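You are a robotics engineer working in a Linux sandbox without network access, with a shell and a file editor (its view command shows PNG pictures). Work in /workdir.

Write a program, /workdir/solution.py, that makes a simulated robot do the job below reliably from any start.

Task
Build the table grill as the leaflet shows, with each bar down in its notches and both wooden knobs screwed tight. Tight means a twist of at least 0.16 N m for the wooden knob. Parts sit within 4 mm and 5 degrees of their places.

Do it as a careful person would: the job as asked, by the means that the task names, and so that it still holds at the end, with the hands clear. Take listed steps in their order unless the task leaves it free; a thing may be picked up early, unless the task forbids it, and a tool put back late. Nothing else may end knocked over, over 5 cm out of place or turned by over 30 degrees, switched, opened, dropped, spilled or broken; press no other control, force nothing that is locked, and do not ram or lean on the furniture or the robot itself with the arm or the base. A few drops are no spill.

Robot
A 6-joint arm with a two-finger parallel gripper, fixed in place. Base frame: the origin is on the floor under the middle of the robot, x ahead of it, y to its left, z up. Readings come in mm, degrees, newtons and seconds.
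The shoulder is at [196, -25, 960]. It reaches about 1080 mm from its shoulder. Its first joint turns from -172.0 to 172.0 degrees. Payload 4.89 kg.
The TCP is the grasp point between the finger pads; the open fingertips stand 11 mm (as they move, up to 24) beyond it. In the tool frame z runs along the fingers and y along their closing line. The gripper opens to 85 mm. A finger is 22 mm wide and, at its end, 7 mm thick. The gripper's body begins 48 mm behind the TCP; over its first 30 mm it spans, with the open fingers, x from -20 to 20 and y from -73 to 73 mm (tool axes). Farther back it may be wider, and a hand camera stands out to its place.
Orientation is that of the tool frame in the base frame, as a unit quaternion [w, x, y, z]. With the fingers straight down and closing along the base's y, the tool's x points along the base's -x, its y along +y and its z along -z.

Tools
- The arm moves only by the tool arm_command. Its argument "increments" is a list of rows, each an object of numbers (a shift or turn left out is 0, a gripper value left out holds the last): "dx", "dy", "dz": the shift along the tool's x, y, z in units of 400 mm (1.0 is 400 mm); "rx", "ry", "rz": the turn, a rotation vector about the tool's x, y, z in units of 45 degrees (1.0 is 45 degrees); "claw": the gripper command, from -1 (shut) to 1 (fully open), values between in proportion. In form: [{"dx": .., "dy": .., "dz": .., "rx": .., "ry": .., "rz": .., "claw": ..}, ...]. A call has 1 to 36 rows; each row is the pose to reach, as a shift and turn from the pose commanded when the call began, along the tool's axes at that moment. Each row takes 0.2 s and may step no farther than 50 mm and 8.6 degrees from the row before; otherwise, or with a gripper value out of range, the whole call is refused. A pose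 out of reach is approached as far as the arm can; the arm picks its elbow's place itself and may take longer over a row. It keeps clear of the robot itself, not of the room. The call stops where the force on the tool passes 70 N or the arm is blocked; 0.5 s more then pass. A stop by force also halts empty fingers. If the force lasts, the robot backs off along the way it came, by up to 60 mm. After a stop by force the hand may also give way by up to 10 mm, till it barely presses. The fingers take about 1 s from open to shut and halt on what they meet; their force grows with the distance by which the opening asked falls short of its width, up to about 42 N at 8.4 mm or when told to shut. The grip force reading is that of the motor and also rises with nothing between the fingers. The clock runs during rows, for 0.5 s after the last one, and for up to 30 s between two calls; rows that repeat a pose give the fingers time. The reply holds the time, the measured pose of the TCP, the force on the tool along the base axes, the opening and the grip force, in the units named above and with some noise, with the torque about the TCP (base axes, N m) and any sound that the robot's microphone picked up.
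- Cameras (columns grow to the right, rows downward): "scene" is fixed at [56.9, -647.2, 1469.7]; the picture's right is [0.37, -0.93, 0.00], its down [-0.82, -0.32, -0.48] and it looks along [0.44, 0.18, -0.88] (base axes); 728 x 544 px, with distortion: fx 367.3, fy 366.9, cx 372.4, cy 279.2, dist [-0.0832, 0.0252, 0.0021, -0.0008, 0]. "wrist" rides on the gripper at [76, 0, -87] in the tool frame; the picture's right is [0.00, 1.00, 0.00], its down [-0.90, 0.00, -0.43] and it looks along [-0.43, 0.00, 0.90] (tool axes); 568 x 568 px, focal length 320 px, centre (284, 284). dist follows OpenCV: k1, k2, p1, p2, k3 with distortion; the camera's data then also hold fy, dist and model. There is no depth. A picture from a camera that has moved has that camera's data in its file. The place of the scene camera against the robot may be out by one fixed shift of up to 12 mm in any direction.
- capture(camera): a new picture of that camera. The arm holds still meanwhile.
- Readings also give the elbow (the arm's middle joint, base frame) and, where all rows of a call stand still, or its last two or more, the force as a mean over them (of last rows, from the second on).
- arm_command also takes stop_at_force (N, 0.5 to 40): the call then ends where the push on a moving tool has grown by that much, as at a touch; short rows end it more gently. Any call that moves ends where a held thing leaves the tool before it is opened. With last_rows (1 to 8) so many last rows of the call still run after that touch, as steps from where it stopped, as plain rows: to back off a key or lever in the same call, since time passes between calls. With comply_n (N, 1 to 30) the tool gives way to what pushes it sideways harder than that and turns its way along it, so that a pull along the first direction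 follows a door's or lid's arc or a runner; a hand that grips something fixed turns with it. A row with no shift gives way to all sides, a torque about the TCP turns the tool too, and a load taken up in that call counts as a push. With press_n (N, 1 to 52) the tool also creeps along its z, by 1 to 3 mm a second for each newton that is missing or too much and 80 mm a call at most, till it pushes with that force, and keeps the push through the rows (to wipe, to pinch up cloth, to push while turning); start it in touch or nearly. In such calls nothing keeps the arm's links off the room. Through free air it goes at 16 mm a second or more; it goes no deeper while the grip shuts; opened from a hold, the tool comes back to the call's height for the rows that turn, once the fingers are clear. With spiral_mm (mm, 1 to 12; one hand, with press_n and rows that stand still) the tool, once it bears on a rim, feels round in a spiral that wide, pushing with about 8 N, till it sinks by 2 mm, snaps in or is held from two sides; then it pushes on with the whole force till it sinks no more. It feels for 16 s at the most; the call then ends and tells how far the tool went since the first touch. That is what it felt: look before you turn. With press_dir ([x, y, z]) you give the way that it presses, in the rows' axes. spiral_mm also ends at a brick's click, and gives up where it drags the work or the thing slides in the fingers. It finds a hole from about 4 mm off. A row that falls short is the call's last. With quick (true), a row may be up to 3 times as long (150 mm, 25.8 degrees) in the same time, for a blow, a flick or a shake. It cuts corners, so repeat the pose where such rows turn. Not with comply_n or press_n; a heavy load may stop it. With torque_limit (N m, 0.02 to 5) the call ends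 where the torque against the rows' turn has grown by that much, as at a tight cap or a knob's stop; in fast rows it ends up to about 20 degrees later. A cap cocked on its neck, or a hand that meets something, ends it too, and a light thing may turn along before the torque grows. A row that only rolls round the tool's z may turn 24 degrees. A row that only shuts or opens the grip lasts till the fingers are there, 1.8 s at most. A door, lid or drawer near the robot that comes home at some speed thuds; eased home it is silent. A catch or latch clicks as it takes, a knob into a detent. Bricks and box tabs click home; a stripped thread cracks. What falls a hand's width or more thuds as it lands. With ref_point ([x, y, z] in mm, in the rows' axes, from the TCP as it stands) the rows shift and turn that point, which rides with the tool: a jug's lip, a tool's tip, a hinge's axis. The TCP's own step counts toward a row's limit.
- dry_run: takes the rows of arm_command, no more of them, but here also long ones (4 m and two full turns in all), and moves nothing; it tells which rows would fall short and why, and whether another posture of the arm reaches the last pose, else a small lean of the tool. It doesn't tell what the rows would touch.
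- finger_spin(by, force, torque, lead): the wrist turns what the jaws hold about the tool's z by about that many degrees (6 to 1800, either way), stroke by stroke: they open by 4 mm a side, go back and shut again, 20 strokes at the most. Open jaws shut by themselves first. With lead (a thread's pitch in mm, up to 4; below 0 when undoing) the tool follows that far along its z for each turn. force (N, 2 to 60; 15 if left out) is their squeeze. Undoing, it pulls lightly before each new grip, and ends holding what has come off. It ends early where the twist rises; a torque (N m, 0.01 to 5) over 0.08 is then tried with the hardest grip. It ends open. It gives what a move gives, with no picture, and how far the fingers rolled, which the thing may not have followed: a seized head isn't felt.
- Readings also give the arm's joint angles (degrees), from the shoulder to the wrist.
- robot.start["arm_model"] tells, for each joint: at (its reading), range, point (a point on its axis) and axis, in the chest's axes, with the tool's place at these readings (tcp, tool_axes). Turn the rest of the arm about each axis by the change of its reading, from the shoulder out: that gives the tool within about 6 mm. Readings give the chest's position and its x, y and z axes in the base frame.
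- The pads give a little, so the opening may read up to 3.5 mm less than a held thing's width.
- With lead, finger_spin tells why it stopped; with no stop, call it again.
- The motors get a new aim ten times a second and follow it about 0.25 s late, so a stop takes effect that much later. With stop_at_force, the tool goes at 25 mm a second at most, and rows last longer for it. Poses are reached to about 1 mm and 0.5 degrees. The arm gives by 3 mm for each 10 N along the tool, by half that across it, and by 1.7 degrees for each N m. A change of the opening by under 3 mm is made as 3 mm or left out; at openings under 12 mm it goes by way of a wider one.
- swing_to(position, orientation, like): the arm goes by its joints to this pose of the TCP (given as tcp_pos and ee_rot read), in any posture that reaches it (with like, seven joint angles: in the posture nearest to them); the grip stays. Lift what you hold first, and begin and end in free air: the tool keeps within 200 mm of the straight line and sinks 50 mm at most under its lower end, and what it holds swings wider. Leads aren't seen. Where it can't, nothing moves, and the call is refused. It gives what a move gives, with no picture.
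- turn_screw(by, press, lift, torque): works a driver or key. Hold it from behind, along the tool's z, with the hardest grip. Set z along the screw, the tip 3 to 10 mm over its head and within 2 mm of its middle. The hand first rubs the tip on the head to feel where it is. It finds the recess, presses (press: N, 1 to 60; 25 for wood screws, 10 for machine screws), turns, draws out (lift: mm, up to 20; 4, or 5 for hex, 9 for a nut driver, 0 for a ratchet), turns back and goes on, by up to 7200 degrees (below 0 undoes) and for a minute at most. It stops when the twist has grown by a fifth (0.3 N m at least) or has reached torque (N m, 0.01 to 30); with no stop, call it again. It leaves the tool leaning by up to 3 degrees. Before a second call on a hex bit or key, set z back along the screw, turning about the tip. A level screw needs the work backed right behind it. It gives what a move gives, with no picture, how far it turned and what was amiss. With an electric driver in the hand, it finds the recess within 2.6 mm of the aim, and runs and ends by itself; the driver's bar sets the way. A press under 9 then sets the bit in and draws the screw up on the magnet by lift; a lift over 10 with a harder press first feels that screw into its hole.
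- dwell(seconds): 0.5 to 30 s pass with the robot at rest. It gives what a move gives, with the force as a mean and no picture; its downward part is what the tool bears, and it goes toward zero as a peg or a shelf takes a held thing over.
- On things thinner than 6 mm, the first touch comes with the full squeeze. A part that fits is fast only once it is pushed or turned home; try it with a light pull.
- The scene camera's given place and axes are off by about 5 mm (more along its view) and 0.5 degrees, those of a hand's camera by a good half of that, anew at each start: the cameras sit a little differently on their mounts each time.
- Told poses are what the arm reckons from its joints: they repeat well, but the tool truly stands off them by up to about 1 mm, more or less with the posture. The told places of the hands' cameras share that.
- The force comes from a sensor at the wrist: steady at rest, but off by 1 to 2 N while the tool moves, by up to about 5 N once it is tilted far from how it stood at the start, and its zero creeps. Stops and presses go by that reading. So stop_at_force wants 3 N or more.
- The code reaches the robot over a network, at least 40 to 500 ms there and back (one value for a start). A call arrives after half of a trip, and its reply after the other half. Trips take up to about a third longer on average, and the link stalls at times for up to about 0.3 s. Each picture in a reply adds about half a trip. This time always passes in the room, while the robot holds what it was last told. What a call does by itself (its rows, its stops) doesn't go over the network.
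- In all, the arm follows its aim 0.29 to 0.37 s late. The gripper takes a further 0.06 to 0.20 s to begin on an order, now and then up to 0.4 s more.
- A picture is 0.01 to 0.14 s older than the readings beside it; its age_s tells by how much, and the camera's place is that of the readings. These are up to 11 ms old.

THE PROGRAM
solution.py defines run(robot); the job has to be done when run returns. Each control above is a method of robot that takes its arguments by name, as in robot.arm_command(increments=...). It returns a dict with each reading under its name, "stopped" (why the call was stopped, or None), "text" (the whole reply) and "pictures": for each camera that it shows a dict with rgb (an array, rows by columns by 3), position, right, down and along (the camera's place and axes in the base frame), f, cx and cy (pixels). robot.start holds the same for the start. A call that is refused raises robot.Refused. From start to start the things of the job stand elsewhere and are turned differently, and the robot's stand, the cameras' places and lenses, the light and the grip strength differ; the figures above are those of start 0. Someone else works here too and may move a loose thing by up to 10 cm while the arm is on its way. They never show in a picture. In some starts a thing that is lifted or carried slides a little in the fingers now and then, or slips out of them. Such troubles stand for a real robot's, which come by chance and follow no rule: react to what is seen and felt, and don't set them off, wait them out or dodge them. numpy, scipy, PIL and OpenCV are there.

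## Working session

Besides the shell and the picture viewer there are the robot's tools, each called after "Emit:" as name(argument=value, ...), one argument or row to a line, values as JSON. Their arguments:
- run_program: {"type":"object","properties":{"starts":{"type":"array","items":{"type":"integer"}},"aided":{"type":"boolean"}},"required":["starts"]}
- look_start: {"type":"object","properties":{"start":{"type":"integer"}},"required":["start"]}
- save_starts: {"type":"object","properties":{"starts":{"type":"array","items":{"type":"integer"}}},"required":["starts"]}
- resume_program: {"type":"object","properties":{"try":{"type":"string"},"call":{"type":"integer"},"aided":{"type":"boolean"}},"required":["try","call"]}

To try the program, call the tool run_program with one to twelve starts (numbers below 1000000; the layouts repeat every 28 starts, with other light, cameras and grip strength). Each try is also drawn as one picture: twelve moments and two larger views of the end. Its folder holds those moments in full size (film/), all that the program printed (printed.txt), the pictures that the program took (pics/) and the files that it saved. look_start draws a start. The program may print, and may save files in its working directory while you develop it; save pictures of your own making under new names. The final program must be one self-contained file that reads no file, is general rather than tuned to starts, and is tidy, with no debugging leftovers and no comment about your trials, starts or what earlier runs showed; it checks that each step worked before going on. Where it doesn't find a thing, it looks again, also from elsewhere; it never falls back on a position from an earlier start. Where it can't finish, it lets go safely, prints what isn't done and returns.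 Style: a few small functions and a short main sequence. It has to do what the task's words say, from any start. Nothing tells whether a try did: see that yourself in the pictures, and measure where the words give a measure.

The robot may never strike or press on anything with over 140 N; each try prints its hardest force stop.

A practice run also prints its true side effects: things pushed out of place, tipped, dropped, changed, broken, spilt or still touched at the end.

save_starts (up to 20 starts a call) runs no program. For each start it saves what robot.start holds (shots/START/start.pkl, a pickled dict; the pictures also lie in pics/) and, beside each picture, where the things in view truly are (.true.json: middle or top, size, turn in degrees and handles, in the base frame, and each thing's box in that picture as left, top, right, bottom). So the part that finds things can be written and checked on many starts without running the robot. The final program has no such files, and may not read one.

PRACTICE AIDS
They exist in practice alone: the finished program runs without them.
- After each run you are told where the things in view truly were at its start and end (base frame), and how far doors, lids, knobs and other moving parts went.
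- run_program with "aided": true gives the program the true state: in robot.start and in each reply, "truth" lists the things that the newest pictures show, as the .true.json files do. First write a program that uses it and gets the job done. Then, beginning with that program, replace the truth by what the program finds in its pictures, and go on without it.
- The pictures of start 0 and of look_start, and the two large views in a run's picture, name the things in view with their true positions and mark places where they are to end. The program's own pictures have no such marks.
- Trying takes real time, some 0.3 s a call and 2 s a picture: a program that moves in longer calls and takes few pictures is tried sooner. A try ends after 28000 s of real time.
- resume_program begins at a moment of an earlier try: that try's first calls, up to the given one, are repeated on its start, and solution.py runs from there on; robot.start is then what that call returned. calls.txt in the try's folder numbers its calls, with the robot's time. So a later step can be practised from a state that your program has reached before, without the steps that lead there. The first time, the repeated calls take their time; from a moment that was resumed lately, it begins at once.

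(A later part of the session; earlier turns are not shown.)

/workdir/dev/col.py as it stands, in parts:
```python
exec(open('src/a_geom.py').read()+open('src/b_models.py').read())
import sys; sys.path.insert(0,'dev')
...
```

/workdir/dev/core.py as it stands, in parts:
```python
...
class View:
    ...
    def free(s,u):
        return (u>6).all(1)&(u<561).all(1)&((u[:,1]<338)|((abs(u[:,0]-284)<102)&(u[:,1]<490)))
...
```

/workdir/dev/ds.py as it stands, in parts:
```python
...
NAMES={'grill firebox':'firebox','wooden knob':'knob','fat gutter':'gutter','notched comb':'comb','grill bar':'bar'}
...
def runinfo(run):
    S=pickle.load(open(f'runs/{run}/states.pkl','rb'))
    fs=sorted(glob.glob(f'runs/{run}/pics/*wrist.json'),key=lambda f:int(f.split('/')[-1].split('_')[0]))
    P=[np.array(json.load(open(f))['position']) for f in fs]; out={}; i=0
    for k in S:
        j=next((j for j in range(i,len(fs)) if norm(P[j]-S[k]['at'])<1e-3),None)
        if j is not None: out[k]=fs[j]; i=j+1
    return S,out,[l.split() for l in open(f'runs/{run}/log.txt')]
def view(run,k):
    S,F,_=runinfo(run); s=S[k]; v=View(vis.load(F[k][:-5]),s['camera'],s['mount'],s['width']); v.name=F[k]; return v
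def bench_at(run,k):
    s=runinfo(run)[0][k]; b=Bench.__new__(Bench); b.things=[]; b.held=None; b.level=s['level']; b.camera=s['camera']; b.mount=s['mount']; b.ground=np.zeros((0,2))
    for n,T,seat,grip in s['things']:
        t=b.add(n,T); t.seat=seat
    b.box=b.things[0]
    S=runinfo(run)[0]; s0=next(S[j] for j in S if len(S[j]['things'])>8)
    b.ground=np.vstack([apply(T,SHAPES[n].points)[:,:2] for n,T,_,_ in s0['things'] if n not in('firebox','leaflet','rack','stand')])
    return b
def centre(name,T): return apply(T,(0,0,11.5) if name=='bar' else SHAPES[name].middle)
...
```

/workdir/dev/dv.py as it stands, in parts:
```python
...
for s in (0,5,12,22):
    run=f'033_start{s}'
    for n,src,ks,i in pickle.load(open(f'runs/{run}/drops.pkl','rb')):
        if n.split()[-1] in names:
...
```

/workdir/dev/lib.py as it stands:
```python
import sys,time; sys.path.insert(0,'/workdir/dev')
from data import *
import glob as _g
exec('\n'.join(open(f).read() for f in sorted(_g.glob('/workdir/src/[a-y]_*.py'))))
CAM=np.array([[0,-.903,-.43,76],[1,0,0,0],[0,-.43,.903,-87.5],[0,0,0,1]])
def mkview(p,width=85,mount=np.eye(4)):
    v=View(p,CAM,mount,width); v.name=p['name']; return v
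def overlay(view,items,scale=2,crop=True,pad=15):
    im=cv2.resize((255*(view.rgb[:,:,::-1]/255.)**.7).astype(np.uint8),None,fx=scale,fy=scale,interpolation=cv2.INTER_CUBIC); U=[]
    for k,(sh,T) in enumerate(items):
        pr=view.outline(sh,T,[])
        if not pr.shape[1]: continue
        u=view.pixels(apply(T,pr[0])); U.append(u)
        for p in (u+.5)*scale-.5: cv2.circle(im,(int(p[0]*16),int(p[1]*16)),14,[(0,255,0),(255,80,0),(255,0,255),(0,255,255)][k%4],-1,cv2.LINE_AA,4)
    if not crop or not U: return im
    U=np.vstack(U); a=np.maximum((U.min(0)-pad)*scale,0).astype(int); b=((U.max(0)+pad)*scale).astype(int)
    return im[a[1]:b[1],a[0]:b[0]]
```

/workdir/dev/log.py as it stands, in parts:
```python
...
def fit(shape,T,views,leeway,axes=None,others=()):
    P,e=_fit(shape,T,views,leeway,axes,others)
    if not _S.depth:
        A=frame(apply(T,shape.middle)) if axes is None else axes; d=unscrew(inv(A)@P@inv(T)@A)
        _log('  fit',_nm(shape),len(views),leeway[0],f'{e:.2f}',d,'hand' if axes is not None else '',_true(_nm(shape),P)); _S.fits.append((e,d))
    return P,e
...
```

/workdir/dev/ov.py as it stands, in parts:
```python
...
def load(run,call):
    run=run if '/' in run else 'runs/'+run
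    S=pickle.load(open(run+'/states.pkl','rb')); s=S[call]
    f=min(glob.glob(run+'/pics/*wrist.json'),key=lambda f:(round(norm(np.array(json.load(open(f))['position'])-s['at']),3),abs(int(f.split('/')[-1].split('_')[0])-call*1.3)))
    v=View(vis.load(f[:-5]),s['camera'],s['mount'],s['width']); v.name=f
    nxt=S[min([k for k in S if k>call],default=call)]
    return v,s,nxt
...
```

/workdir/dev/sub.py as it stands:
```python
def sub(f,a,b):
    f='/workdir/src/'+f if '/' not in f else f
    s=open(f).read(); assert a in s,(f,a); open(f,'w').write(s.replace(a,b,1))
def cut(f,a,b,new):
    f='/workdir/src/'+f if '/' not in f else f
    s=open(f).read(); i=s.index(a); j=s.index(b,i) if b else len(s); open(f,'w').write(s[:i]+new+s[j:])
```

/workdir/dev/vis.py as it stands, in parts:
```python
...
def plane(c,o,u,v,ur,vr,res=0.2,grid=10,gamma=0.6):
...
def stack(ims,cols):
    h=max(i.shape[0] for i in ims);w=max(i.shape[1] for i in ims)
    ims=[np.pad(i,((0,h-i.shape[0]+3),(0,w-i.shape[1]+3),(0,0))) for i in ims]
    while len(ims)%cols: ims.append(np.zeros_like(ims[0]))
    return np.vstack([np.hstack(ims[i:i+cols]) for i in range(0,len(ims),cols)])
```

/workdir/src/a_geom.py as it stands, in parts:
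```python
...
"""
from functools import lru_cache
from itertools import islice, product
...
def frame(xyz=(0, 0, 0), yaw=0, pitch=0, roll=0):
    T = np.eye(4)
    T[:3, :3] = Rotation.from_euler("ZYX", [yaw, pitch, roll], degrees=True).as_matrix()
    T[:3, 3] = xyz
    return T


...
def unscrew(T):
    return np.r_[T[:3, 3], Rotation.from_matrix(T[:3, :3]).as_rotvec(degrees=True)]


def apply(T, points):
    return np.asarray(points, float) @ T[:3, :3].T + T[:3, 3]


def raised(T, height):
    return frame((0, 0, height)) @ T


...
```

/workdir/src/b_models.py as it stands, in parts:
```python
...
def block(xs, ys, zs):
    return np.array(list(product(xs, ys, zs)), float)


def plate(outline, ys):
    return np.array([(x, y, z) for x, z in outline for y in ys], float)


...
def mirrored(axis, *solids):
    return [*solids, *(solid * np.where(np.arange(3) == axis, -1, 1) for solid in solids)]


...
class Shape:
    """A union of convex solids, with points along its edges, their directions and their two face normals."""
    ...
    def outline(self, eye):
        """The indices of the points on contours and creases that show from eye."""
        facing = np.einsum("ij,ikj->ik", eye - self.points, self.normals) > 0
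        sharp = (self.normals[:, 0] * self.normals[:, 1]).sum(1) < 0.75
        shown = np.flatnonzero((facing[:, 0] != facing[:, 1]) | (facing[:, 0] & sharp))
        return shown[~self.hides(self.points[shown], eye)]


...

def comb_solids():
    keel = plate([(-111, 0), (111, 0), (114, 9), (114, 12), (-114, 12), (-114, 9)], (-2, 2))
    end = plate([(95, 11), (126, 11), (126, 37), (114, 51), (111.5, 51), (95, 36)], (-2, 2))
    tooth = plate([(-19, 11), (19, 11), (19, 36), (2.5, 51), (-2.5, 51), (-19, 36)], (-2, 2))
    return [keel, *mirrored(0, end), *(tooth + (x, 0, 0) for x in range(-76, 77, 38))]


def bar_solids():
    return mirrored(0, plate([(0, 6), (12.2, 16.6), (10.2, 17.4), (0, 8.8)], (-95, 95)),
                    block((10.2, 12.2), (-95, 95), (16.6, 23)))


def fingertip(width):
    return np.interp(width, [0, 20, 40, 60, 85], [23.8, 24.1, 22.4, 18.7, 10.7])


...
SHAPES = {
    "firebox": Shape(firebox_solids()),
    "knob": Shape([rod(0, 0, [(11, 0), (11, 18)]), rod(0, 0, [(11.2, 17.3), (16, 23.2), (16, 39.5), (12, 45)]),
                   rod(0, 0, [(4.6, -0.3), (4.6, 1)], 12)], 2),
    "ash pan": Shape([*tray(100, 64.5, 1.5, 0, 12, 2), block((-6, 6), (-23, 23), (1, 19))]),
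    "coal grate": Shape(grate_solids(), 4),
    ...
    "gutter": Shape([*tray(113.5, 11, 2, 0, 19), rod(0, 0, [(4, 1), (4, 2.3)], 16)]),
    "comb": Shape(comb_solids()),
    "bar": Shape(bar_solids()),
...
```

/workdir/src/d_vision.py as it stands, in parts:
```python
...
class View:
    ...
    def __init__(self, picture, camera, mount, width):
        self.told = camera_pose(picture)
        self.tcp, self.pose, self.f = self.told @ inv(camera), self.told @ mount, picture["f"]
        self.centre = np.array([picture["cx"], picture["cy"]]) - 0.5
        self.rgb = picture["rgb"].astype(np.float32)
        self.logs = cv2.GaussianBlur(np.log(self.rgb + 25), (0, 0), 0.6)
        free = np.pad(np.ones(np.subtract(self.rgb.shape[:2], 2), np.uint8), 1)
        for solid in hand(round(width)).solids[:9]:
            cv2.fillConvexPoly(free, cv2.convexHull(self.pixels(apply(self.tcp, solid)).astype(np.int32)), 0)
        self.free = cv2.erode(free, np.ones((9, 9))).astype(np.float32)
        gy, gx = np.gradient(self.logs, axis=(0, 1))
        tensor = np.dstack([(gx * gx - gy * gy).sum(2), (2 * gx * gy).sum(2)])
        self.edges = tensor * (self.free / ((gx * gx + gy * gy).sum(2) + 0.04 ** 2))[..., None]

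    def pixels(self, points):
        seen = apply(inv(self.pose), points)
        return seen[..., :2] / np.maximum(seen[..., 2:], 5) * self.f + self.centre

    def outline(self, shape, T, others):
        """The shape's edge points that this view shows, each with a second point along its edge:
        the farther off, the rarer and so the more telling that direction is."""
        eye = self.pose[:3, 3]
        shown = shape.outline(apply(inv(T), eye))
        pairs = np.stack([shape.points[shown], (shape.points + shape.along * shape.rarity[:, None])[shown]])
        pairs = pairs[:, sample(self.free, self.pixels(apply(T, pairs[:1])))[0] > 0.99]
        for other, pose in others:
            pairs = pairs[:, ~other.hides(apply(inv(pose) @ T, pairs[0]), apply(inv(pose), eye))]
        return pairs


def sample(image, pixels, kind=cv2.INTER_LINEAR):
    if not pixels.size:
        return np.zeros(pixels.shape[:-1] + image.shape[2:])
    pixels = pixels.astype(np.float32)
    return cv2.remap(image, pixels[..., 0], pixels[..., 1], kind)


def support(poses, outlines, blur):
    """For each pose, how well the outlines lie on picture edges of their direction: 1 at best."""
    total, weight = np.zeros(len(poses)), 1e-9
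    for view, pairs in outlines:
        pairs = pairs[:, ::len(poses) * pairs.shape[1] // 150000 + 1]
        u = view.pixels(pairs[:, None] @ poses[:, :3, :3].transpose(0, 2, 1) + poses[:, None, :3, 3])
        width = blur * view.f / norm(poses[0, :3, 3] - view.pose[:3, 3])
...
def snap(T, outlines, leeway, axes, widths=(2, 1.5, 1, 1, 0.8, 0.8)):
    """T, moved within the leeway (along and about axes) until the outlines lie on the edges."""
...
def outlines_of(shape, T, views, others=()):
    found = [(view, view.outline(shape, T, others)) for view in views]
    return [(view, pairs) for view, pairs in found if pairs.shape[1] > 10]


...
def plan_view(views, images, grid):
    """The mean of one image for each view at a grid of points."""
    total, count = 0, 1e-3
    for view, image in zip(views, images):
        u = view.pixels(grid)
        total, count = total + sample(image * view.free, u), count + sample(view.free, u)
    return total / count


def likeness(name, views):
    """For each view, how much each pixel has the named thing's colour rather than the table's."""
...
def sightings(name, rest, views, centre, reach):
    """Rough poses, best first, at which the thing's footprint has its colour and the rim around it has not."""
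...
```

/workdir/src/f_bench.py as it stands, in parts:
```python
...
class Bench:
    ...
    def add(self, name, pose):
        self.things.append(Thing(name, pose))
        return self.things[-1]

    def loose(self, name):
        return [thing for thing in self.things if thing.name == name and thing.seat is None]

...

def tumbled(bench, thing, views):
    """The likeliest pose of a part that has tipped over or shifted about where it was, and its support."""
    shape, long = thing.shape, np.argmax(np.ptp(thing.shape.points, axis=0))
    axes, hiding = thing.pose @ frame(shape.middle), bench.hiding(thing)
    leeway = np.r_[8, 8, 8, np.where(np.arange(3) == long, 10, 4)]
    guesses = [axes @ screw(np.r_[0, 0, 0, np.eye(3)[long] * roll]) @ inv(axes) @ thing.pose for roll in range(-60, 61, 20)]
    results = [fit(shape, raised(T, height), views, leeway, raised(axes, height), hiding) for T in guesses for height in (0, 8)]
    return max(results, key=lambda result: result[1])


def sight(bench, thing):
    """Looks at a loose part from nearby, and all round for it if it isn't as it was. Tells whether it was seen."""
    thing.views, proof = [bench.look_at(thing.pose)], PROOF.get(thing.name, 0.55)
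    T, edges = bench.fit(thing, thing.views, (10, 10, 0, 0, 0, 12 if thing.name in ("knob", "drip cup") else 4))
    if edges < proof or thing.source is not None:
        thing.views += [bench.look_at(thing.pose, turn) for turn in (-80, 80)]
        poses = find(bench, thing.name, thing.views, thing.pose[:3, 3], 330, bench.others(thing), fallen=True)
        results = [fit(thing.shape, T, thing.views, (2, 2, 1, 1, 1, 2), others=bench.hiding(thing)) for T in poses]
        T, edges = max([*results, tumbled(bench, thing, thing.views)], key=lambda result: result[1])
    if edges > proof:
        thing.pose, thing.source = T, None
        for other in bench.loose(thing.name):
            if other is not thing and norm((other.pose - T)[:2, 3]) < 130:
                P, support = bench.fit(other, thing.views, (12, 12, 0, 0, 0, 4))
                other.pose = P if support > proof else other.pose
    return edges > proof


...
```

```bash
cd /workdir; export OMP_NUM_THREADS=1 OPENBLAS_NUM_THREADS=1; cat > dev/x1.py <<'E'
from ds import *
import b_try
E
cat > dev/x1.py <<'E'
from ds import *
def rack():
    rail=plate([(-120,0),(120,0),(120,36),(-120,36)],(60,68))
    tooth=plate([(-19,35),(19,35),(19,36),(2.5,51),(-2.5,51),(-19,36)],(60,68))
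    end=plate([(95,35),(120,35),(120,51),(111.5,51),(95,36)],(60,68))
    return mirrored(1,rail,*mirrored(0,end),*(tooth+(x,0,0) for x in range(-76,77,38)))+mirrored(0,block((78,92),(-61,61),(0,8)))
def stand():
    return [block((-75,75),(-33,33),(0,6)),*mirrored(1,block((-75,75),(10.5,16.5),(5,17)),block((-75,75),(21.5,27.5),(5,17)))]
R=Shape(rack(),3); St=Shape(stand(),3)
ims=[]
for run,name,sh,sel in (('032_start7','rack',R,-12),('032_start26','rack',R,-12),('033_start5','stand',St,-1)):
    S,F,_=runinfo(run); s0=next(S[j] for j in S if len(S[j]['things'])>8)
    H={n:T for n,T,_,_ in s0['things']}[name]
    print([t for j in S for t in S[j]['truth'] if 'rack' in t['name']][:1])
    ks=[k for k in list(F)[sel-2:] if norm((S[k]['at']-H[:3,3])[:2])<260]
    print(ks)
    for k in ks[-2:]:
        v=view(run,k); T,e=fit(sh,H,[v],(5,5,0,0,0,2)); print(k,e,unscrew(inv(H)@T))
        ims.append(overlay(v,[(sh,T)],2.2))
cv2.imwrite('dev/t.png',vis.stack(ims,3))
E
python3 dev/x1.py
```

```text
[{'name': 'bar rack', 'centre': [945.0, -180.0, 775.0], 'size': [252.0, 136.0, 51.0], 'yaw': -90.0, 'tilt': 0, 'foot_top_z': [750.0, 801.0]}]
[384, 387, 395, 398, 414, 417, 423, 427]
423 0.3169030009506315 [-6.3 -0.4  0.  -0.   0.   0.6]
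427 0.2389676444777304 [-1.  -0.8  0.  -0.  -0.   1. ]
[{'name': 'bar rack', 'centre': [857.0, -194.0, 775.0], 'size': [252.0, 136.0, 51.0], 'yaw': -79.0, 'tilt': 0, 'foot_top_z': [750.0, 801.0]}]
[397, 400, 408, 411, 427, 430]
427 0.44517879313872694 [-5.3  0.5  0.  -0.   0.   0.8]
430 0.4260984935368824 [-4.5  0.8  0.  -0.  -0.   0.7]
[{'name': 'bar rack', 'centre': [903.0, -164.0, 775.0], 'size': [252.0, 136.0, 51.0], 'yaw': -93.0, 'tilt': 0, 'foot_top_z': [750.0, 801.0]}]
[165, 167, 169]
167 0.3440524720588478 [-2.8 -6.6  0.  -0.   0.  -1.7]
169 0.3638924052499781 [-6.2 -5.  -0.   0.   0.   1.8]
```

View /workdir/dev/t.png

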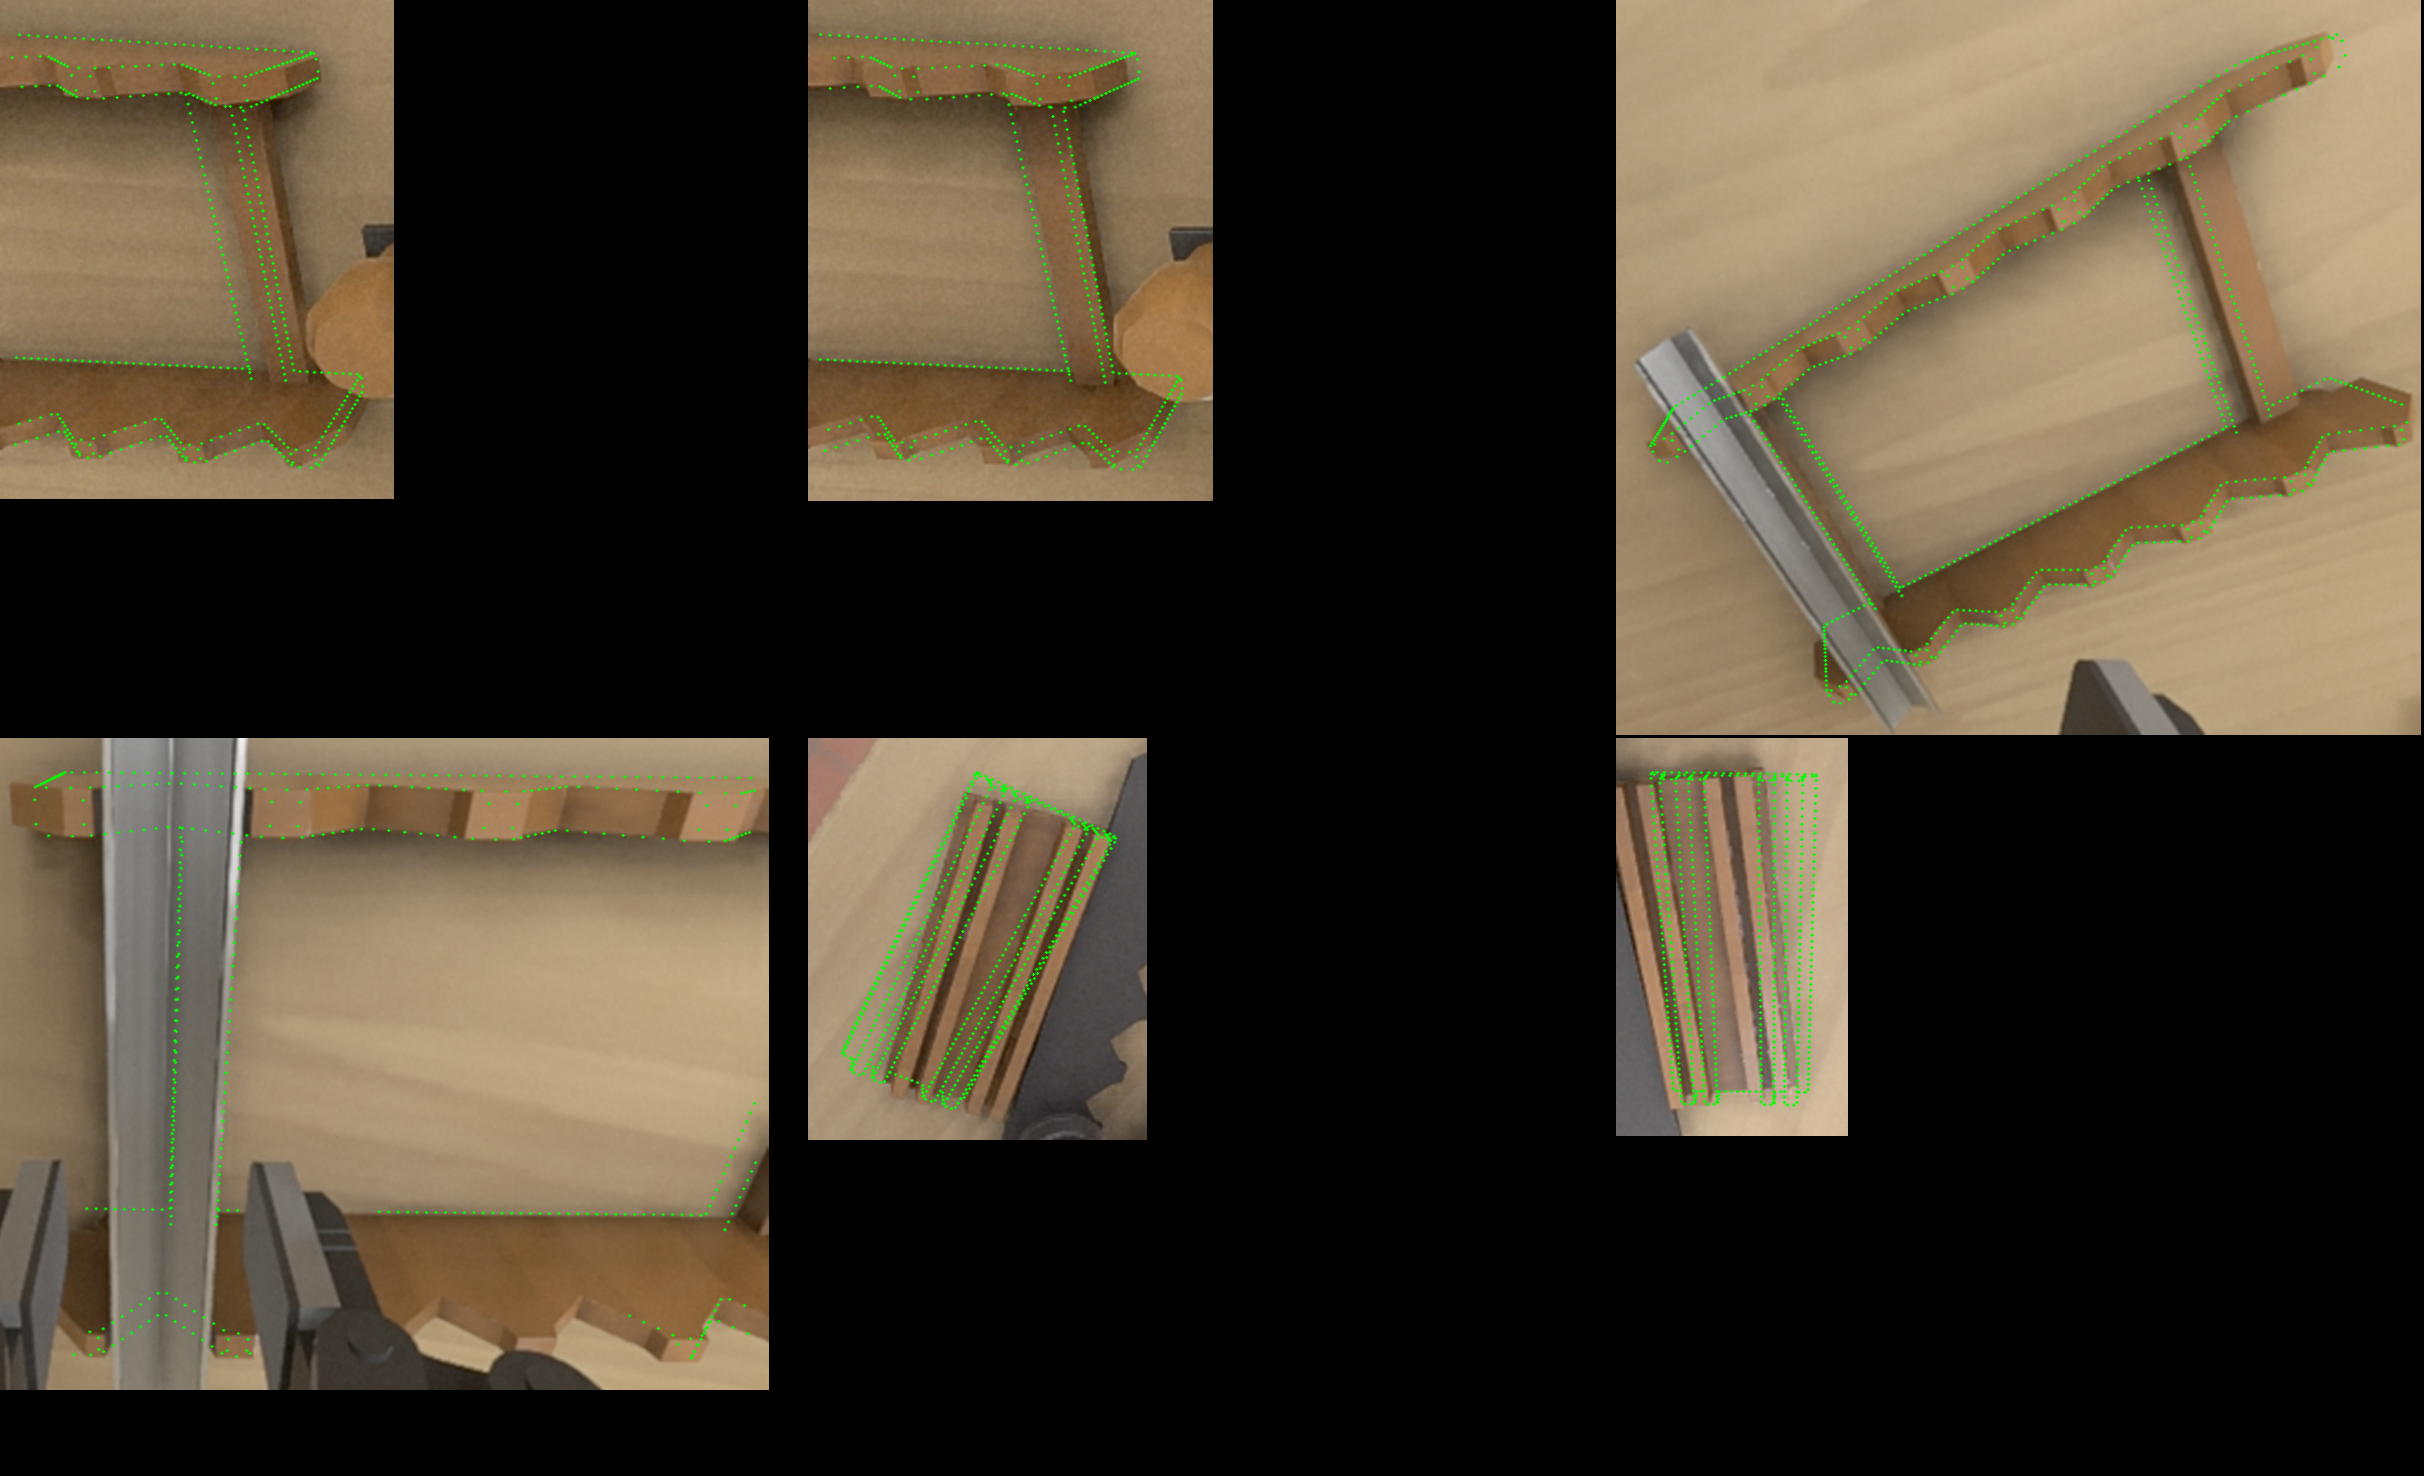

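```bash
cd /workdir; export OMP_NUM_THREADS=1 OPENBLAS_NUM_THREADS=1; cat > dev/x1.py <<'E'
from ds import *
def comb(p,ys):
    a,b,h,foot=p['a'],p['b'],p['h'],p['foot']
    keel = plate([(-foot, 0), (foot, 0), (114, 9), (114, 12), (-114, 12), (-114, 9)], ys)
    end = [plate([(95, 11), (126, 11), (126, p['e']), (114+p['et'], 51), (114-a, 51), (114-b,h), (95, 36)][:3]+[(114-b,h),(95,36)], ys),plate([(114-b,h),(126,p['e']),(114+p['et'],51),(114-a,51),(114,30)],ys)]
    tooth = [plate([(-19, 11), (19, 11), (19, 36), (b, h), (-b, h), (-19, 36)], ys),plate([(-b,h-.01),(b,h-.01),(a,51),(-a,51)],ys)]
    return [keel, *mirrored(0, *end), *(t + (x, 0, 0) for x in range(-76, 77, 38) for t in tooth)]
def rack(p): return mirrored(1,*comb(p,(60,68)))+mirrored(0,block((p['c0'],p['c1']),(-61,61),(0,p['ch'])))
def stand(p): return [block((-75,75),(-33,33),(0,p['z'])),*mirrored(1,block((-75,75),(19-p['o'],19-p['i']),(4,17)),block((-75,75),(19+p['i'],19+p['o']),(4,17)))]
def tune(build,p,data,lee):
    sh=Shape(build(p),3); D=[(v,fit(sh,fit(sh,H,v,lee)[0],v,(3,3,0,0,0,1))[0]) for v,H in data]
    def sc(p):
        sh=Shape(build(p),3); r=[]
        for v,T in D:
            o=outlines_of(sh,T,v); P=snap(T,o,np.array([2,2,0,0,0,1.]),T); r.append(support(P[None],o,0)[0])
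        return np.mean(r)
    best=sc(p); print(best)
    for step in (3,1.5,.7):
        for k in p:
            for d in (step,-step):
                while True:
                    q=dict(p); q[k]+=d
                    try: s=sc(q)
                    except Exception: break
                    if s>best+1e-3: best,p=s,q
                    else: break
    print(best,p); return p,D
def H(run,name):
    S,F,_=runinfo(run); s0=next(S[j] for j in S if len(S[j]['things'])>8); return {n:T for n,T,_,_ in s0['things']}[name]
p,D=tune(rack,dict(a=4.5,b=6.3,h=47,foot=111,e=37,et=3,c0=89,c1=101,ch=12),[([view(r,k) for k in ks],H(r,'rack')) for r,ks in (('032_start7',(423,427)),('032_start26',(427,430)),('032_start26',(408,411)))],(8,8,0,0,0,2))
ims=[overlay(D[1][0][0],[(Shape(rack(p)),D[1][1])],2)]
print([unscrew(inv(H('032_start26','rack'))@d[1]) for d in D[1:]])
p,D=tune(stand,dict(z=6,i=2.7,o=8.5),[([view(r,k) for k in ks],H(r,'stand')) for r,ks in (('033_start5',(165,167,169)),('033_start12',(165,167,169)))],(20,20,0,0,0,8))
ims+=[overlay(D[0][0][0],[(Shape(stand(p)),D[0][1])],2)]
cv2.imwrite('dev/t.png',vis.stack(ims,3))
E
python3 dev/x1.py
```

```text
0.5093321139139456
0.5647204785442074 {'a': 5.2, 'b': 6.3, 'h': 47, 'foot': 108, 'e': 36.3, 'et': 0, 'c0': 85.3, 'c1': 104, 'ch': 6}
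[array([-5.6,  0.7,  0. , -0. ,  0. ,  0.7]), array([-4.4,  0.1,  0. , -0. , -0. ,  0.4])]
0.749826509993612
0.7875370280980852 {'z': 6, 'i': 2.7, 'o': 10.0}
```

View /workdir/dev/t.png

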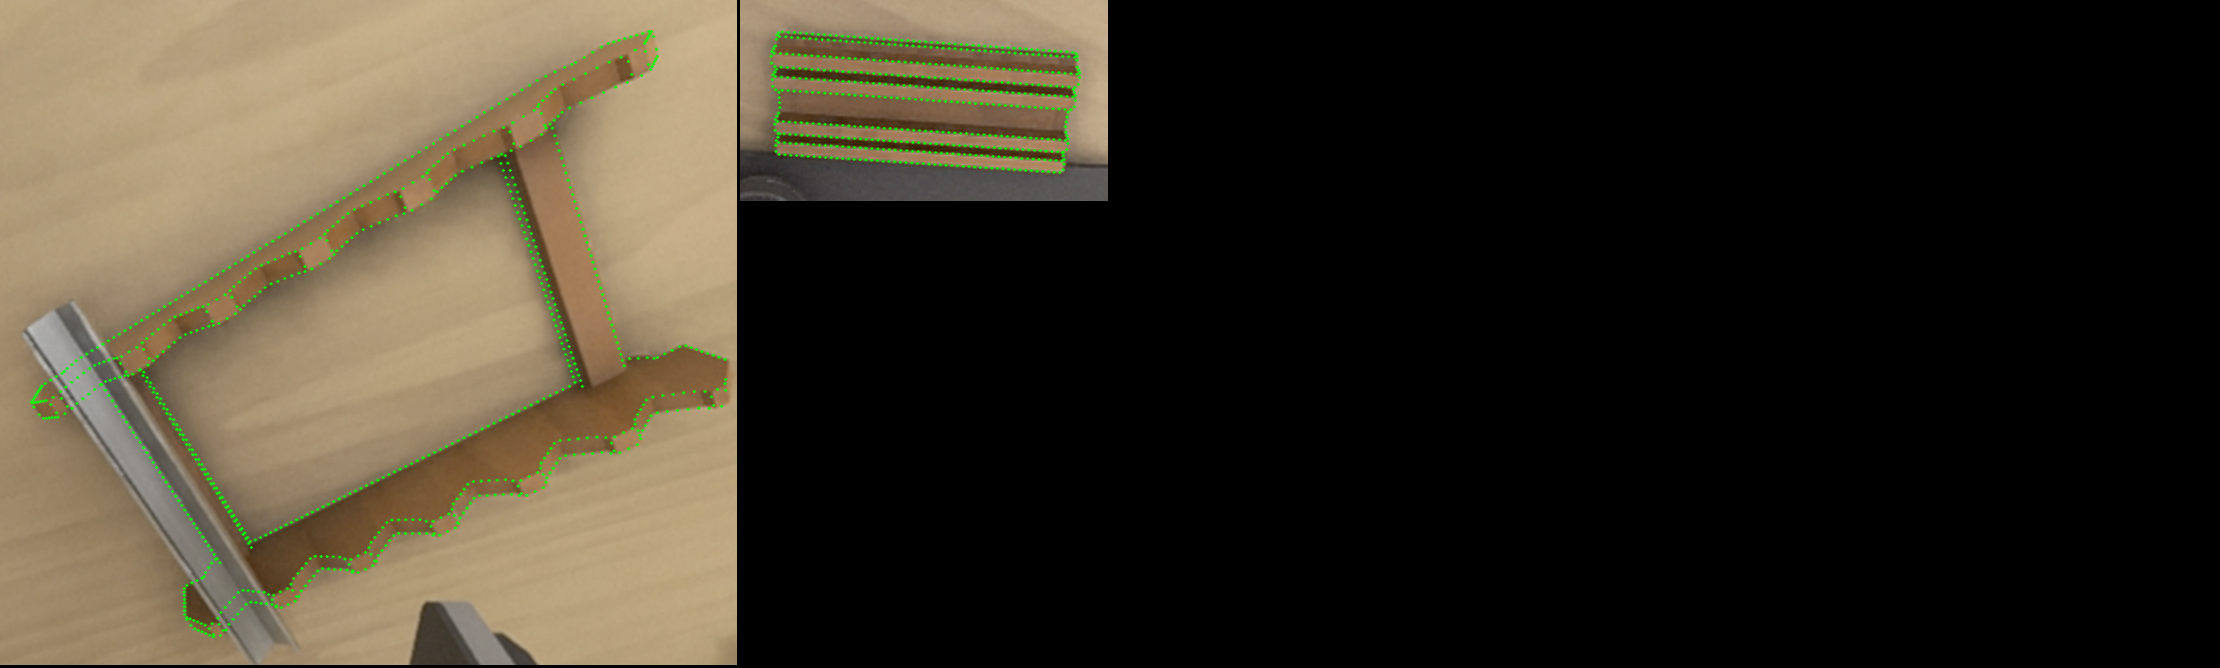

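```bash
cd /workdir; export OMP_NUM_THREADS=1 OPENBLAS_NUM_THREADS=1; cat > dev/x2.py <<'E'
src=open('dev/x1.py').read(); exec(src[:src.index('p,D=tune(rack')])
def flat(run,ks,src):
    V=[view(run,k) for k in ks]; b=bench_at(run,ks[0]); best=(None,0)
    for sgn in (1,-1):
        rest=frame((0,0,b.level+2),roll=90*sgn)@frame((0,0,-25))
        for T,c in sightings('comb',rest,V,src[:3,3],150)[:3]:
            r=fit(SHAPES['comb'],T,V,(15,15,1,1,1,5)); best=max(best,r,key=lambda r:r[1])
    print(best[1]); return V,best[0]
data=[]
for s in (0,12):
    run=f'033_start{s}'
    n,src,ks,i=[d for d in pickle.load(open(f'runs/{run}/drops.pkl','rb')) if d[0]=='comb'][0]; data.append(flat(run,ks,src))
p,D=tune(lambda p:comb(p,(-2,2)),dict(a=5.2,b=6.3,h=47,foot=110,e=37,et=1),data,(3,3,1,1,1,1))
v=D[0][0][0]; T=D[0][1]
c=vis.load(v.name[:-5]); c.update(position=v.pose[:3,3],right=v.pose[:3,0],down=v.pose[:3,1],along=v.pose[:3,2])
top=2*np.sign(T[2,1])
cv2.imwrite('dev/t.png',vis.plane(c,apply(T,(0,top,0)),T[:3,0],T[:3,2],(40,135),(-8,58),0.12))
E
python3 dev/x2.py
```

```text
0.760284737133232
0.5690893866804153
0.6787836128302827
0.6960159752551391 {'a': 3.7, 'b': 6.3, 'h': 46.3, 'foot': 110, 'e': 37, 'et': -0.5}
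```

View /workdir/dev/t.png

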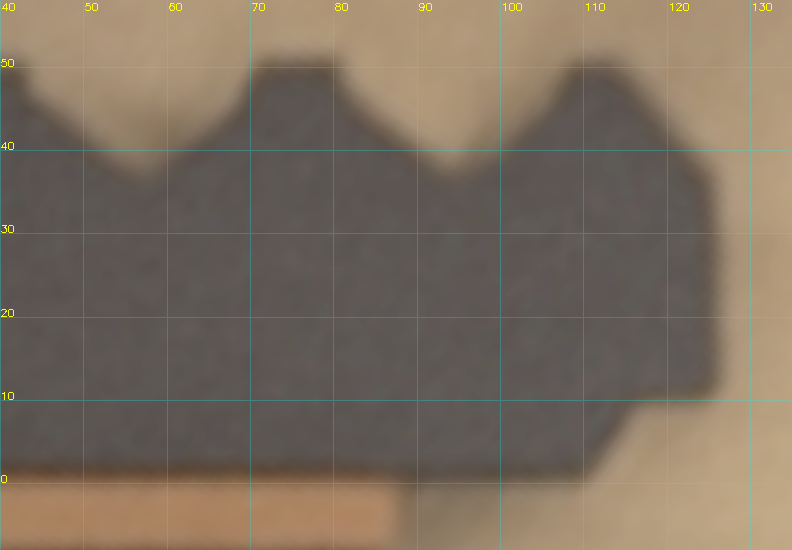

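```bash
cd /workdir; export OMP_NUM_THREADS=1 OPENBLAS_NUM_THREADS=1; cp -r src src_v32; cat > dev/e.py <<'E'
from sub import *
cut('b_models.py','def comb_solids','def bar_solids','''def comb_solids(ys):
    keel = plate([(-110, 0), (110, 0), (115, 10), (115, 12), (-115, 12), (-115, 10)], ys)
    end = plate([(95, 11), (115, 10), (126, 10), (126, 37), (114, 51), (109.5, 51), (107.7, 47), (95, 11)], ys)
    flanks = plate([(-19, 11), (19, 11), (19, 36), (6.3, 47), (-6.3, 47), (-19, 36)], ys)
    top = plate([(-6.3, 47), (6.3, 47), (4.8, 51), (-4.8, 51)], ys)
    return [keel, *mirrored(0, end, flanks[flanks[:, 0] < 9] + (114, 0, 0)),
            *(solid + (x, 0, 0) for solid in (flanks, top) for x in range(-76, 77, 38))]


''')
sub('b_models.py','(107.7, 47), (95, 11)]','(107.7, 47)]')
sub('b_models.py','plate([(95, 11), (115, 10), (126, 10)','plate([(107.7, 10), (126, 10)')
sub('b_models.py','comb_solids()),','comb_solids((-2, 2))),')
cut('b_models.py','    "rack"','}\n','''    "rack": Shape([*mirrored(1, *comb_solids((60, 68))), *mirrored(0, block((89, 101), (-61, 61), (0, 12)))]),
    "stand": Shape([block((-75, 75), (-33, 33), (0, 6)), *mirrored(1, *(block((-75, 75), ys, (5, 17)) for ys in ((9, 16.3), (21.7, 29))))]),
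''')
E
python3 dev/e.py; cat > dev/x3.py <<'E'
from ds import *
for run in ('032_start7','032_start26','032_start2','032_start1'):
    S,F,L=runinfo(run)
    ks=[int(l[0]) for l in L if len(l)>3 and l[2]=='sight' and l[3] in('bar','comb')]
    out=[]
    for k in ks[:16]:
        if k not in F: continue
        name=[l[3] for l in L if l[0]==str(k) and l[2]=='sight'][0]; b=bench_at(run,k); v=view(run,k); h=b.loose({'bar':'rack','comb':'stand'}[name])[0]
        nxt=S[min([j for j in S if j>k],default=k)]
        for t,(n,T,seat,g) in zip(b.things,nxt['things']):
            if t.name==n and seat is None: t.pose=T
        T,e=b.fit(h,[v],(12,12,0,0,0,4)); tr=[t for t in S[k]['truth'] if h.name in t['name']]
        d=(np.array(tr[0]['centre'])-T[:3,3])[:2] if tr else None
        c=b.fit(min(b.loose(name),key=lambda t:norm(t.pose[:3,3]-apply(v.pose,(0,0,300)))),[v],(3,3,0,0,0,1))[1]
        out.append(f'{h.name[0]}{e:.2f}{d}'+(f'c{c:.2f}' if name=='comb' else ''))
    print(run,*out)
E
python3 dev/x3.py
```

```text
032_start7 s0.72[-0.6  2.3]c0.62 s0.73[-0.4  2.5]c0.54 r0.48[-0.2  2.3] r0.53[-0.4  1.4] r0.57[-0.3  2.3] r0.54[-0.2  1.7] r0.48[-0.5  1.7] r0.46[-0.4  2.1] r0.52[-0.4  2.5] r0.51[-0.4  2.5] r0.49[-0.4  2.2] r0.53[-0.5  2.6] r0.56[-0.6  2.3] r0.51[-0.7  1.8] r0.53[-0.7  2.5] r0.57[-1.   1.9]
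032_start26 s0.79[-0.8  1.6]c0.66 s0.82[-0.8  1.5]c0.56 r0.49[-1.3  1.6] r0.48[-1.4  2.2] r0.43[-1.2  2.2] r0.44[-1.5  1.5] r0.54[-0.4  2.5] r0.53[-0.5  1.9] r0.60[-0.4  1.5] r0.60[-0.7  0.9] r0.58[-0.5  1. ] r0.58[-0.7  1.6] r0.63[-0.7  1.6]
032_start2 s0.77[-2.1 -0.4]c0.67 s0.83[-1.8 -0.4]c0.61 r0.58[-1.4 -0.5] r0.67[-1.5 -0.5] r0.65[-1.7 -0.5] r0.59[-1.3 -0.5] r0.51[-1.5  0.2] r0.53[-1.4  1. ] r0.56[-1.4  0.3] r0.53[-1.5  0.6] r0.56[-1.5 -0.4] r0.57[-1.2 -0.4] r0.60[-1.5 -0.7] r0.58[-1.5 -0.3] r0.60[-1.4 -0.4] r0.62[-1.2 -0.3]
032_start1 s0.75[-1.3  1.1]c0.61 s0.71[-1.1  1.2]c0.52 r0.48[-0.2  1.9] r0.52[-0.4  1.5] r0.45[-0.4  1.9] r0.46[-0.4  2.3] r0.53[-0.6  2.2] r0.52[-0.6  2.2] r0.51[-0.6  0.9] r0.52[-0.9  1.3] r0.54[-1.4  1.2] r0.55[-1.1  0.6] r0.59[-0.6  1.2]
```

```bash
cd /workdir; export OMP_NUM_THREADS=1 OPENBLAS_NUM_THREADS=1; cat > dev/e.py <<'E'
from sub import *
sub('a_geom.py','from functools','from copy import copy\nfrom functools')
sub('d_vision.py','self.free = cv2.erode','self.free = self.unknown = cv2.erode')
sub('d_vision.py','''        return pairs


def sample''','''        return pairs

    def without(self, known):
        """This view less the edges of the known things and, but for the firebox, less their faces."""
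        view = copy(self)
        view.edges, view.unknown = self.edges.copy(), self.free.copy()
        for shape, T in known:
            shown = self.outline(shape, T, [other for other in known if other[1] is not T])[0]
            for pixel in self.pixels(apply(T, shown)).round().astype(int).tolist():
                cv2.circle(view.edges, pixel, 2, (0, 0), -1)
            for solid in shape.solids if shape is not SHAPES["firebox"] else ():
                cv2.fillConvexPoly(view.unknown, cv2.convexHull(self.pixels(apply(T, solid)).astype(np.int32)), 0)
        return view


def sample''')
sub('d_vision.py','sample(image * view.free, u)','sample(image * view.unknown, u)')
sub('b_models.py','''def fingertip''','''def fingertip''')
open('/workdir/src/b_models.py','a').write('''

def rolled(name, T, angle, yaw=0):
    """A part's pose T, turned about the middle of the part: about its upright axis, then about its long one."""
    middle = frame(SHAPES[name].middle)
    return T @ middle @ (frame(yaw=yaw, pitch=angle) if name == "bar" else frame(yaw=yaw, roll=angle)) @ inv(middle)


def laid(name, angle):
    """The pose of a part that lies on the plane z = 0, rolled by that angle."""
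    T = rolled(name, frame(-SHAPES[name].middle), angle)
    return raised(T, -apply(T, np.vstack(SHAPES[name].solids))[:, 2].min())
''')
cut('f_bench.py','def tumbled','def sight(','''def tumbled(bench, thing, views):
    """The likeliest pose of a part that may have fallen and lie any way up, and its support."""
    name, shape, others = thing.name, thing.shape, bench.others(thing)
    known = [(other, T) for other, T in others if norm((T - thing.pose)[:2, 3]) < 450]
    views = [view.without(known) for view in views]

    def trial(T, leeway):
        hiding = [(other, P) for other, P in known if norm((P - T)[:2, 3]) < 200]
        T, edges = fit(shape, T, views, leeway, frame(apply(T, shape.middle), heading(name, T)), hiding)
        return (edges - 0.3) * sum(pairs.shape[1] for _, pairs in outlines_of(shape, T, views, hiding)) ** 0.5, T, edges

    def best(results, count):
        return sorted(results, key=lambda result: -result[0])[:count]

    seeds = [thing.pose, *(T for angle, height in product(ROLLS[name], (0, 35, 90))
                           for T, _ in sightings(name, raised(laid(name, angle), bench.level + height), views, thing.pose[:3, 3], 330)[:2])]
    rough = best((trial(T, (18, 10, 20, 0, 20, 5)) for T in seeds), 3)
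    turns = [(angle, 0) for angle in range(0, 360, 20)]
    fine = best((trial(rolled(name, T, *turn), (8, 6, 8, 10, 4, 2)) for _, T, _ in rough for turn in turns), 4)
    print([f'{a:.1f}/{e:.2f}' for a, _, e in rough], [f'{a:.1f}/{e:.2f} {np.degrees(np.arccos(T[2,2]*.9999)):.0f}' for a, T, e in fine], end=' ')
    return best((trial(T, (3, 3, 3, 5, 2, 1)) for _, T, _ in fine), 1)[0][1:]


''')
sub('f_bench.py','PROOF =','ROLLS = {"bar": (41,), "comb": (0, 90, -90), "gutter": (0,), "knob": (90,), "drip cup": (0, 90), "ash pan": (0,), "coal grate": (0,)}\nPROOF =')
open('/workdir/src/b_models.py','a').write('''

def heading(name, T):
    """The compass direction of a part's long axis."""
    x, y, _ = T[:3, int(name == "bar")]
    return np.degrees(np.arctan2(y, x))
''')
E
python3 dev/e.py; cat > dev/dt.py <<'E'
from ds import *
# usage: dt.py names  -> runs the tumbled finder on the drop data
names=sys.argv[1].split(','); ims=[]
for run in sys.argv[2:] or [f'033_start{s}' for s in (0,5,12,22)]:
    S=runinfo(run)[0]; extra=[]
    for n,src,ks,i in pickle.load(open(f'runs/{run}/drops.pkl','rb')):
        if n.split()[-1] not in names: continue
        b=bench_at(run,ks[0]); t=b.things[i]; t.pose=src
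        for m,P in extra: b.add(m,P)
        V=[view(run,k) for k in ks]; t0=time.time(); print(run[9:],n,end=' ')
        for o in b.things[1:]:
            if o is not t and o.name!='leaflet' and norm((o.pose-src)[:2,3])<250:
                P,e=b.fit(o,V,(15,15,0,0,0,7) if o.name=='stand' else (8,8,0,0,0,4)); o.pose=P if e>.42 else o.pose
        T,e=tumbled(b,t,V); extra+=[(n,T)]*int(e>.45)
        L=[x for k in ks for x in S[k]['truth'] if NAMES.get(x['name'],x['name'])==n]; c=centre(n,T)
        tr=min(L,key=lambda x:norm(c-x['centre'])) if L else None
        print(f'\n     e{e:.2f} tilt{np.degrees(np.arccos(T[2,2]*.9999)):.0f}',(np.array(tr['centre'])-c,tr['tilt']) if tr else '',f'{time.time()-t0:.0f}s',flush=True)
        im=overlay(V[0],[(t.shape,T)],1.2,pad=25)[:330,:330].copy(); cv2.putText(im,f'{run[9:]}:{ks[0]}',(4,16),0,.5,(0,255,255),1); ims.append(im)
cv2.imwrite('dev/t_%s.png'%names[0],vis.stack(ims,4))
E
(python3 dev/dt.py bar > dev/o1.txt 2>&1 &  python3 dev/dt.py comb,gutter > dev/o2.txt 2>&1; wait); cat dev/o1.txt dev/o2.txt
```

```text
0 bar ['3.7/0.57', '2.6/0.38', '1.2/0.38'] ['8.4/0.57 18', '7.3/0.70 149', '6.9/0.53 18', '6.2/0.50 33'] 
     e0.57 tilt18 (array([2. , 0.6, 0.3]), 18) 9s
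0 bar ['9.2/0.59', '6.0/0.49', '4.0/0.61'] ['9.2/0.59 1', '9.2/0.59 1', '7.8/0.54 20', '7.6/0.54 27'] 
     e0.59 tilt1 (array([ 1.4,  0.9, -0.7]), 0) 12s
5 bar ['10.9/0.65', '7.2/0.52', '5.4/0.50'] ['10.8/0.65 14', '10.8/0.65 14', '10.1/0.61 19', '10.0/0.61 17'] 
     e0.65 tilt14 (array([ 0.4,  0.2, -0.4]), 13) 13s
5 bar ['9.4/0.59', '3.0/0.45', '2.4/0.42'] ['9.2/0.59 13', '9.1/0.58 13', '8.3/0.56 32', '7.8/0.54 20'] 
     e0.58 tilt13 (array([ 0.5, -0.5,  0.5]), 13) 10s
12 bar ['9.6/0.61', '6.6/0.51', '2.9/0.52'] ['9.7/0.61 1', '9.5/0.61 1', '8.6/0.57 10', '8.5/0.57 10'] 
     e0.61 tilt1  13s
12 bar ['8.0/0.55', '2.7/0.56', '2.6/0.55'] ['8.0/0.56 28', '8.0/0.55 1', '7.9/0.55 1', '7.7/0.54 19'] 
     e0.55 tilt1  10s
22 bar ['6.0/0.50', '5.7/0.56', '3.1/0.44'] ['9.3/0.61 18', '8.4/0.58 24', '8.3/0.58 51', '8.3/0.57 37'] 
     e0.61 tilt18 (array([ 0.6,  0.5, -0.8]), 18) 11s
0 gutter ['12.4/0.64', '12.2/0.64', '2.5/0.52'] ['22.3/0.86 88', '22.3/0.86 88', '22.3/0.86 88', '22.3/0.86 87'] 
     e0.86 tilt88 (array([ 1.3,  0.3, -0.9]), 90) 11s
0 comb ['6.4/0.53', '2.2/0.46', '1.2/0.40'] ['9.4/0.59 98', '8.9/0.59 94', '7.1/0.52 99', '5.5/0.49 72'] 
     e0.58 tilt93 (array([1.3, 0.3, 1.3]), 97) 14s
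0 comb ['6.2/0.49', '2.7/0.61', '0.7/0.35'] ['6.5/0.50 1', '3.8/0.66 39', '3.7/0.63 33', '3.6/0.68 32'] 
     e0.50 tilt1 (array([ 0.3,  0.8, -0. ]), 0) 11s
5 gutter ['18.3/0.76', '8.5/0.51', '1.5/0.34'] ['18.9/0.77 2', '18.7/0.77 3', '18.5/0.76 4', '17.6/0.78 177'] 
     e0.76 tilt3 (array([ 0.1, -0.6,  0.5]), 0) 13s
5 comb ['1.9/0.37', '-0.7/0.25', '-0.7/0.24'] ['9.3/0.59 113', '9.1/0.58 113', '6.5/0.51 108', '2.5/0.39 50'] 
     e0.58 tilt113 (array([ 0.5, -0.9, -0.4]), 112) 14s
5 comb ['-0.7/0.22', '-1.0/0.15', '-3.0/0.13'] ['0.9/0.45 16', '0.7/0.40 20', '0.6/0.41 3', '0.2/0.33 12'] 
     e0.43 tilt20 (array([-149. ,   -5.8,  -80.5]), 96) 12s
12 gutter ['13.1/0.63', '1.9/0.44', '0.5/0.31'] ['21.0/0.83 90', '21.0/0.83 89', '20.7/0.82 89', '18.8/0.78 89'] 
     e0.83 tilt89  11s
12 comb ['2.5/0.39', '-0.0/0.00', '-0.0/0.00'] ['8.7/0.59 108', '8.6/0.56 113', '8.0/0.56 108', '3.6/0.43 70'] 
     e0.59 tilt108  11s
12 comb ['1.3/0.42', '1.3/0.38', '1.0/0.39'] ['2.8/0.50 40', '2.1/0.50 3', '2.1/0.43 78', '2.0/0.44 42'] 
     e0.61 tilt35  11s
22 gutter ['19.1/0.80', '18.7/0.79', '9.3/0.55'] ['20.1/0.80 2', '20.0/0.80 2', '19.8/0.79 2', '19.5/0.81 1'] 
     e0.80 tilt1 (array([ 0.6,  1. , -1.4]), 0) 14s
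22 comb ['-1.7/0.19', '-1.8/0.09', '-1.8/0.11'] ['-0.1/0.29 43', '-0.8/0.24 127', '-0.9/0.17 116', '-0.9/0.17 104'] 
     e0.29 tilt39 (array([-375.2, -135.5,   18.7]), 34) 11s
```

```bash
cd /workdir; export OMP_NUM_THREADS=1 OPENBLAS_NUM_THREADS=1; cat > dev/x4.py <<'E'
from ds import *
ims=[]
for run,j in (('033_start22',0),('033_start5',1)):
    n,src,ks,i=[d for d in pickle.load(open(f'runs/{run}/drops.pkl','rb')) if d[0]=='comb'][j]
    b=bench_at(run,ks[0]); t=b.things[i]; V=[view(run,k) for k in ks]
    for o in b.things[1:]:
        if o is not t and o.name!='leaflet' and norm((o.pose-src)[:2,3])<250:
            P,e=b.fit(o,V,(15,15,0,0,0,7) if o.name=='stand' else (8,8,0,0,0,4)); o.pose=P if e>.42 else o.pose; print(o.name,e)
    W=[v.without(b.others(t)) for v in V]
    for v,l in zip(W,likeness('comb',W)):
        im=(255*(v.rgb[:,:,::-1]/255.)**.6); im[...,2]+=120*l*v.unknown; im[...,0]+=60*(1-v.unknown); ims.append(np.clip(im,0,255).astype(np.uint8)[110:460,110:460])
cv2.imwrite('dev/t.png',vis.stack(ims,3))
E
python3 dev/x4.py
```

```text
comb 0.48785965656332925
stand 0.5174630719775275
stand 0.7832808619507441
```

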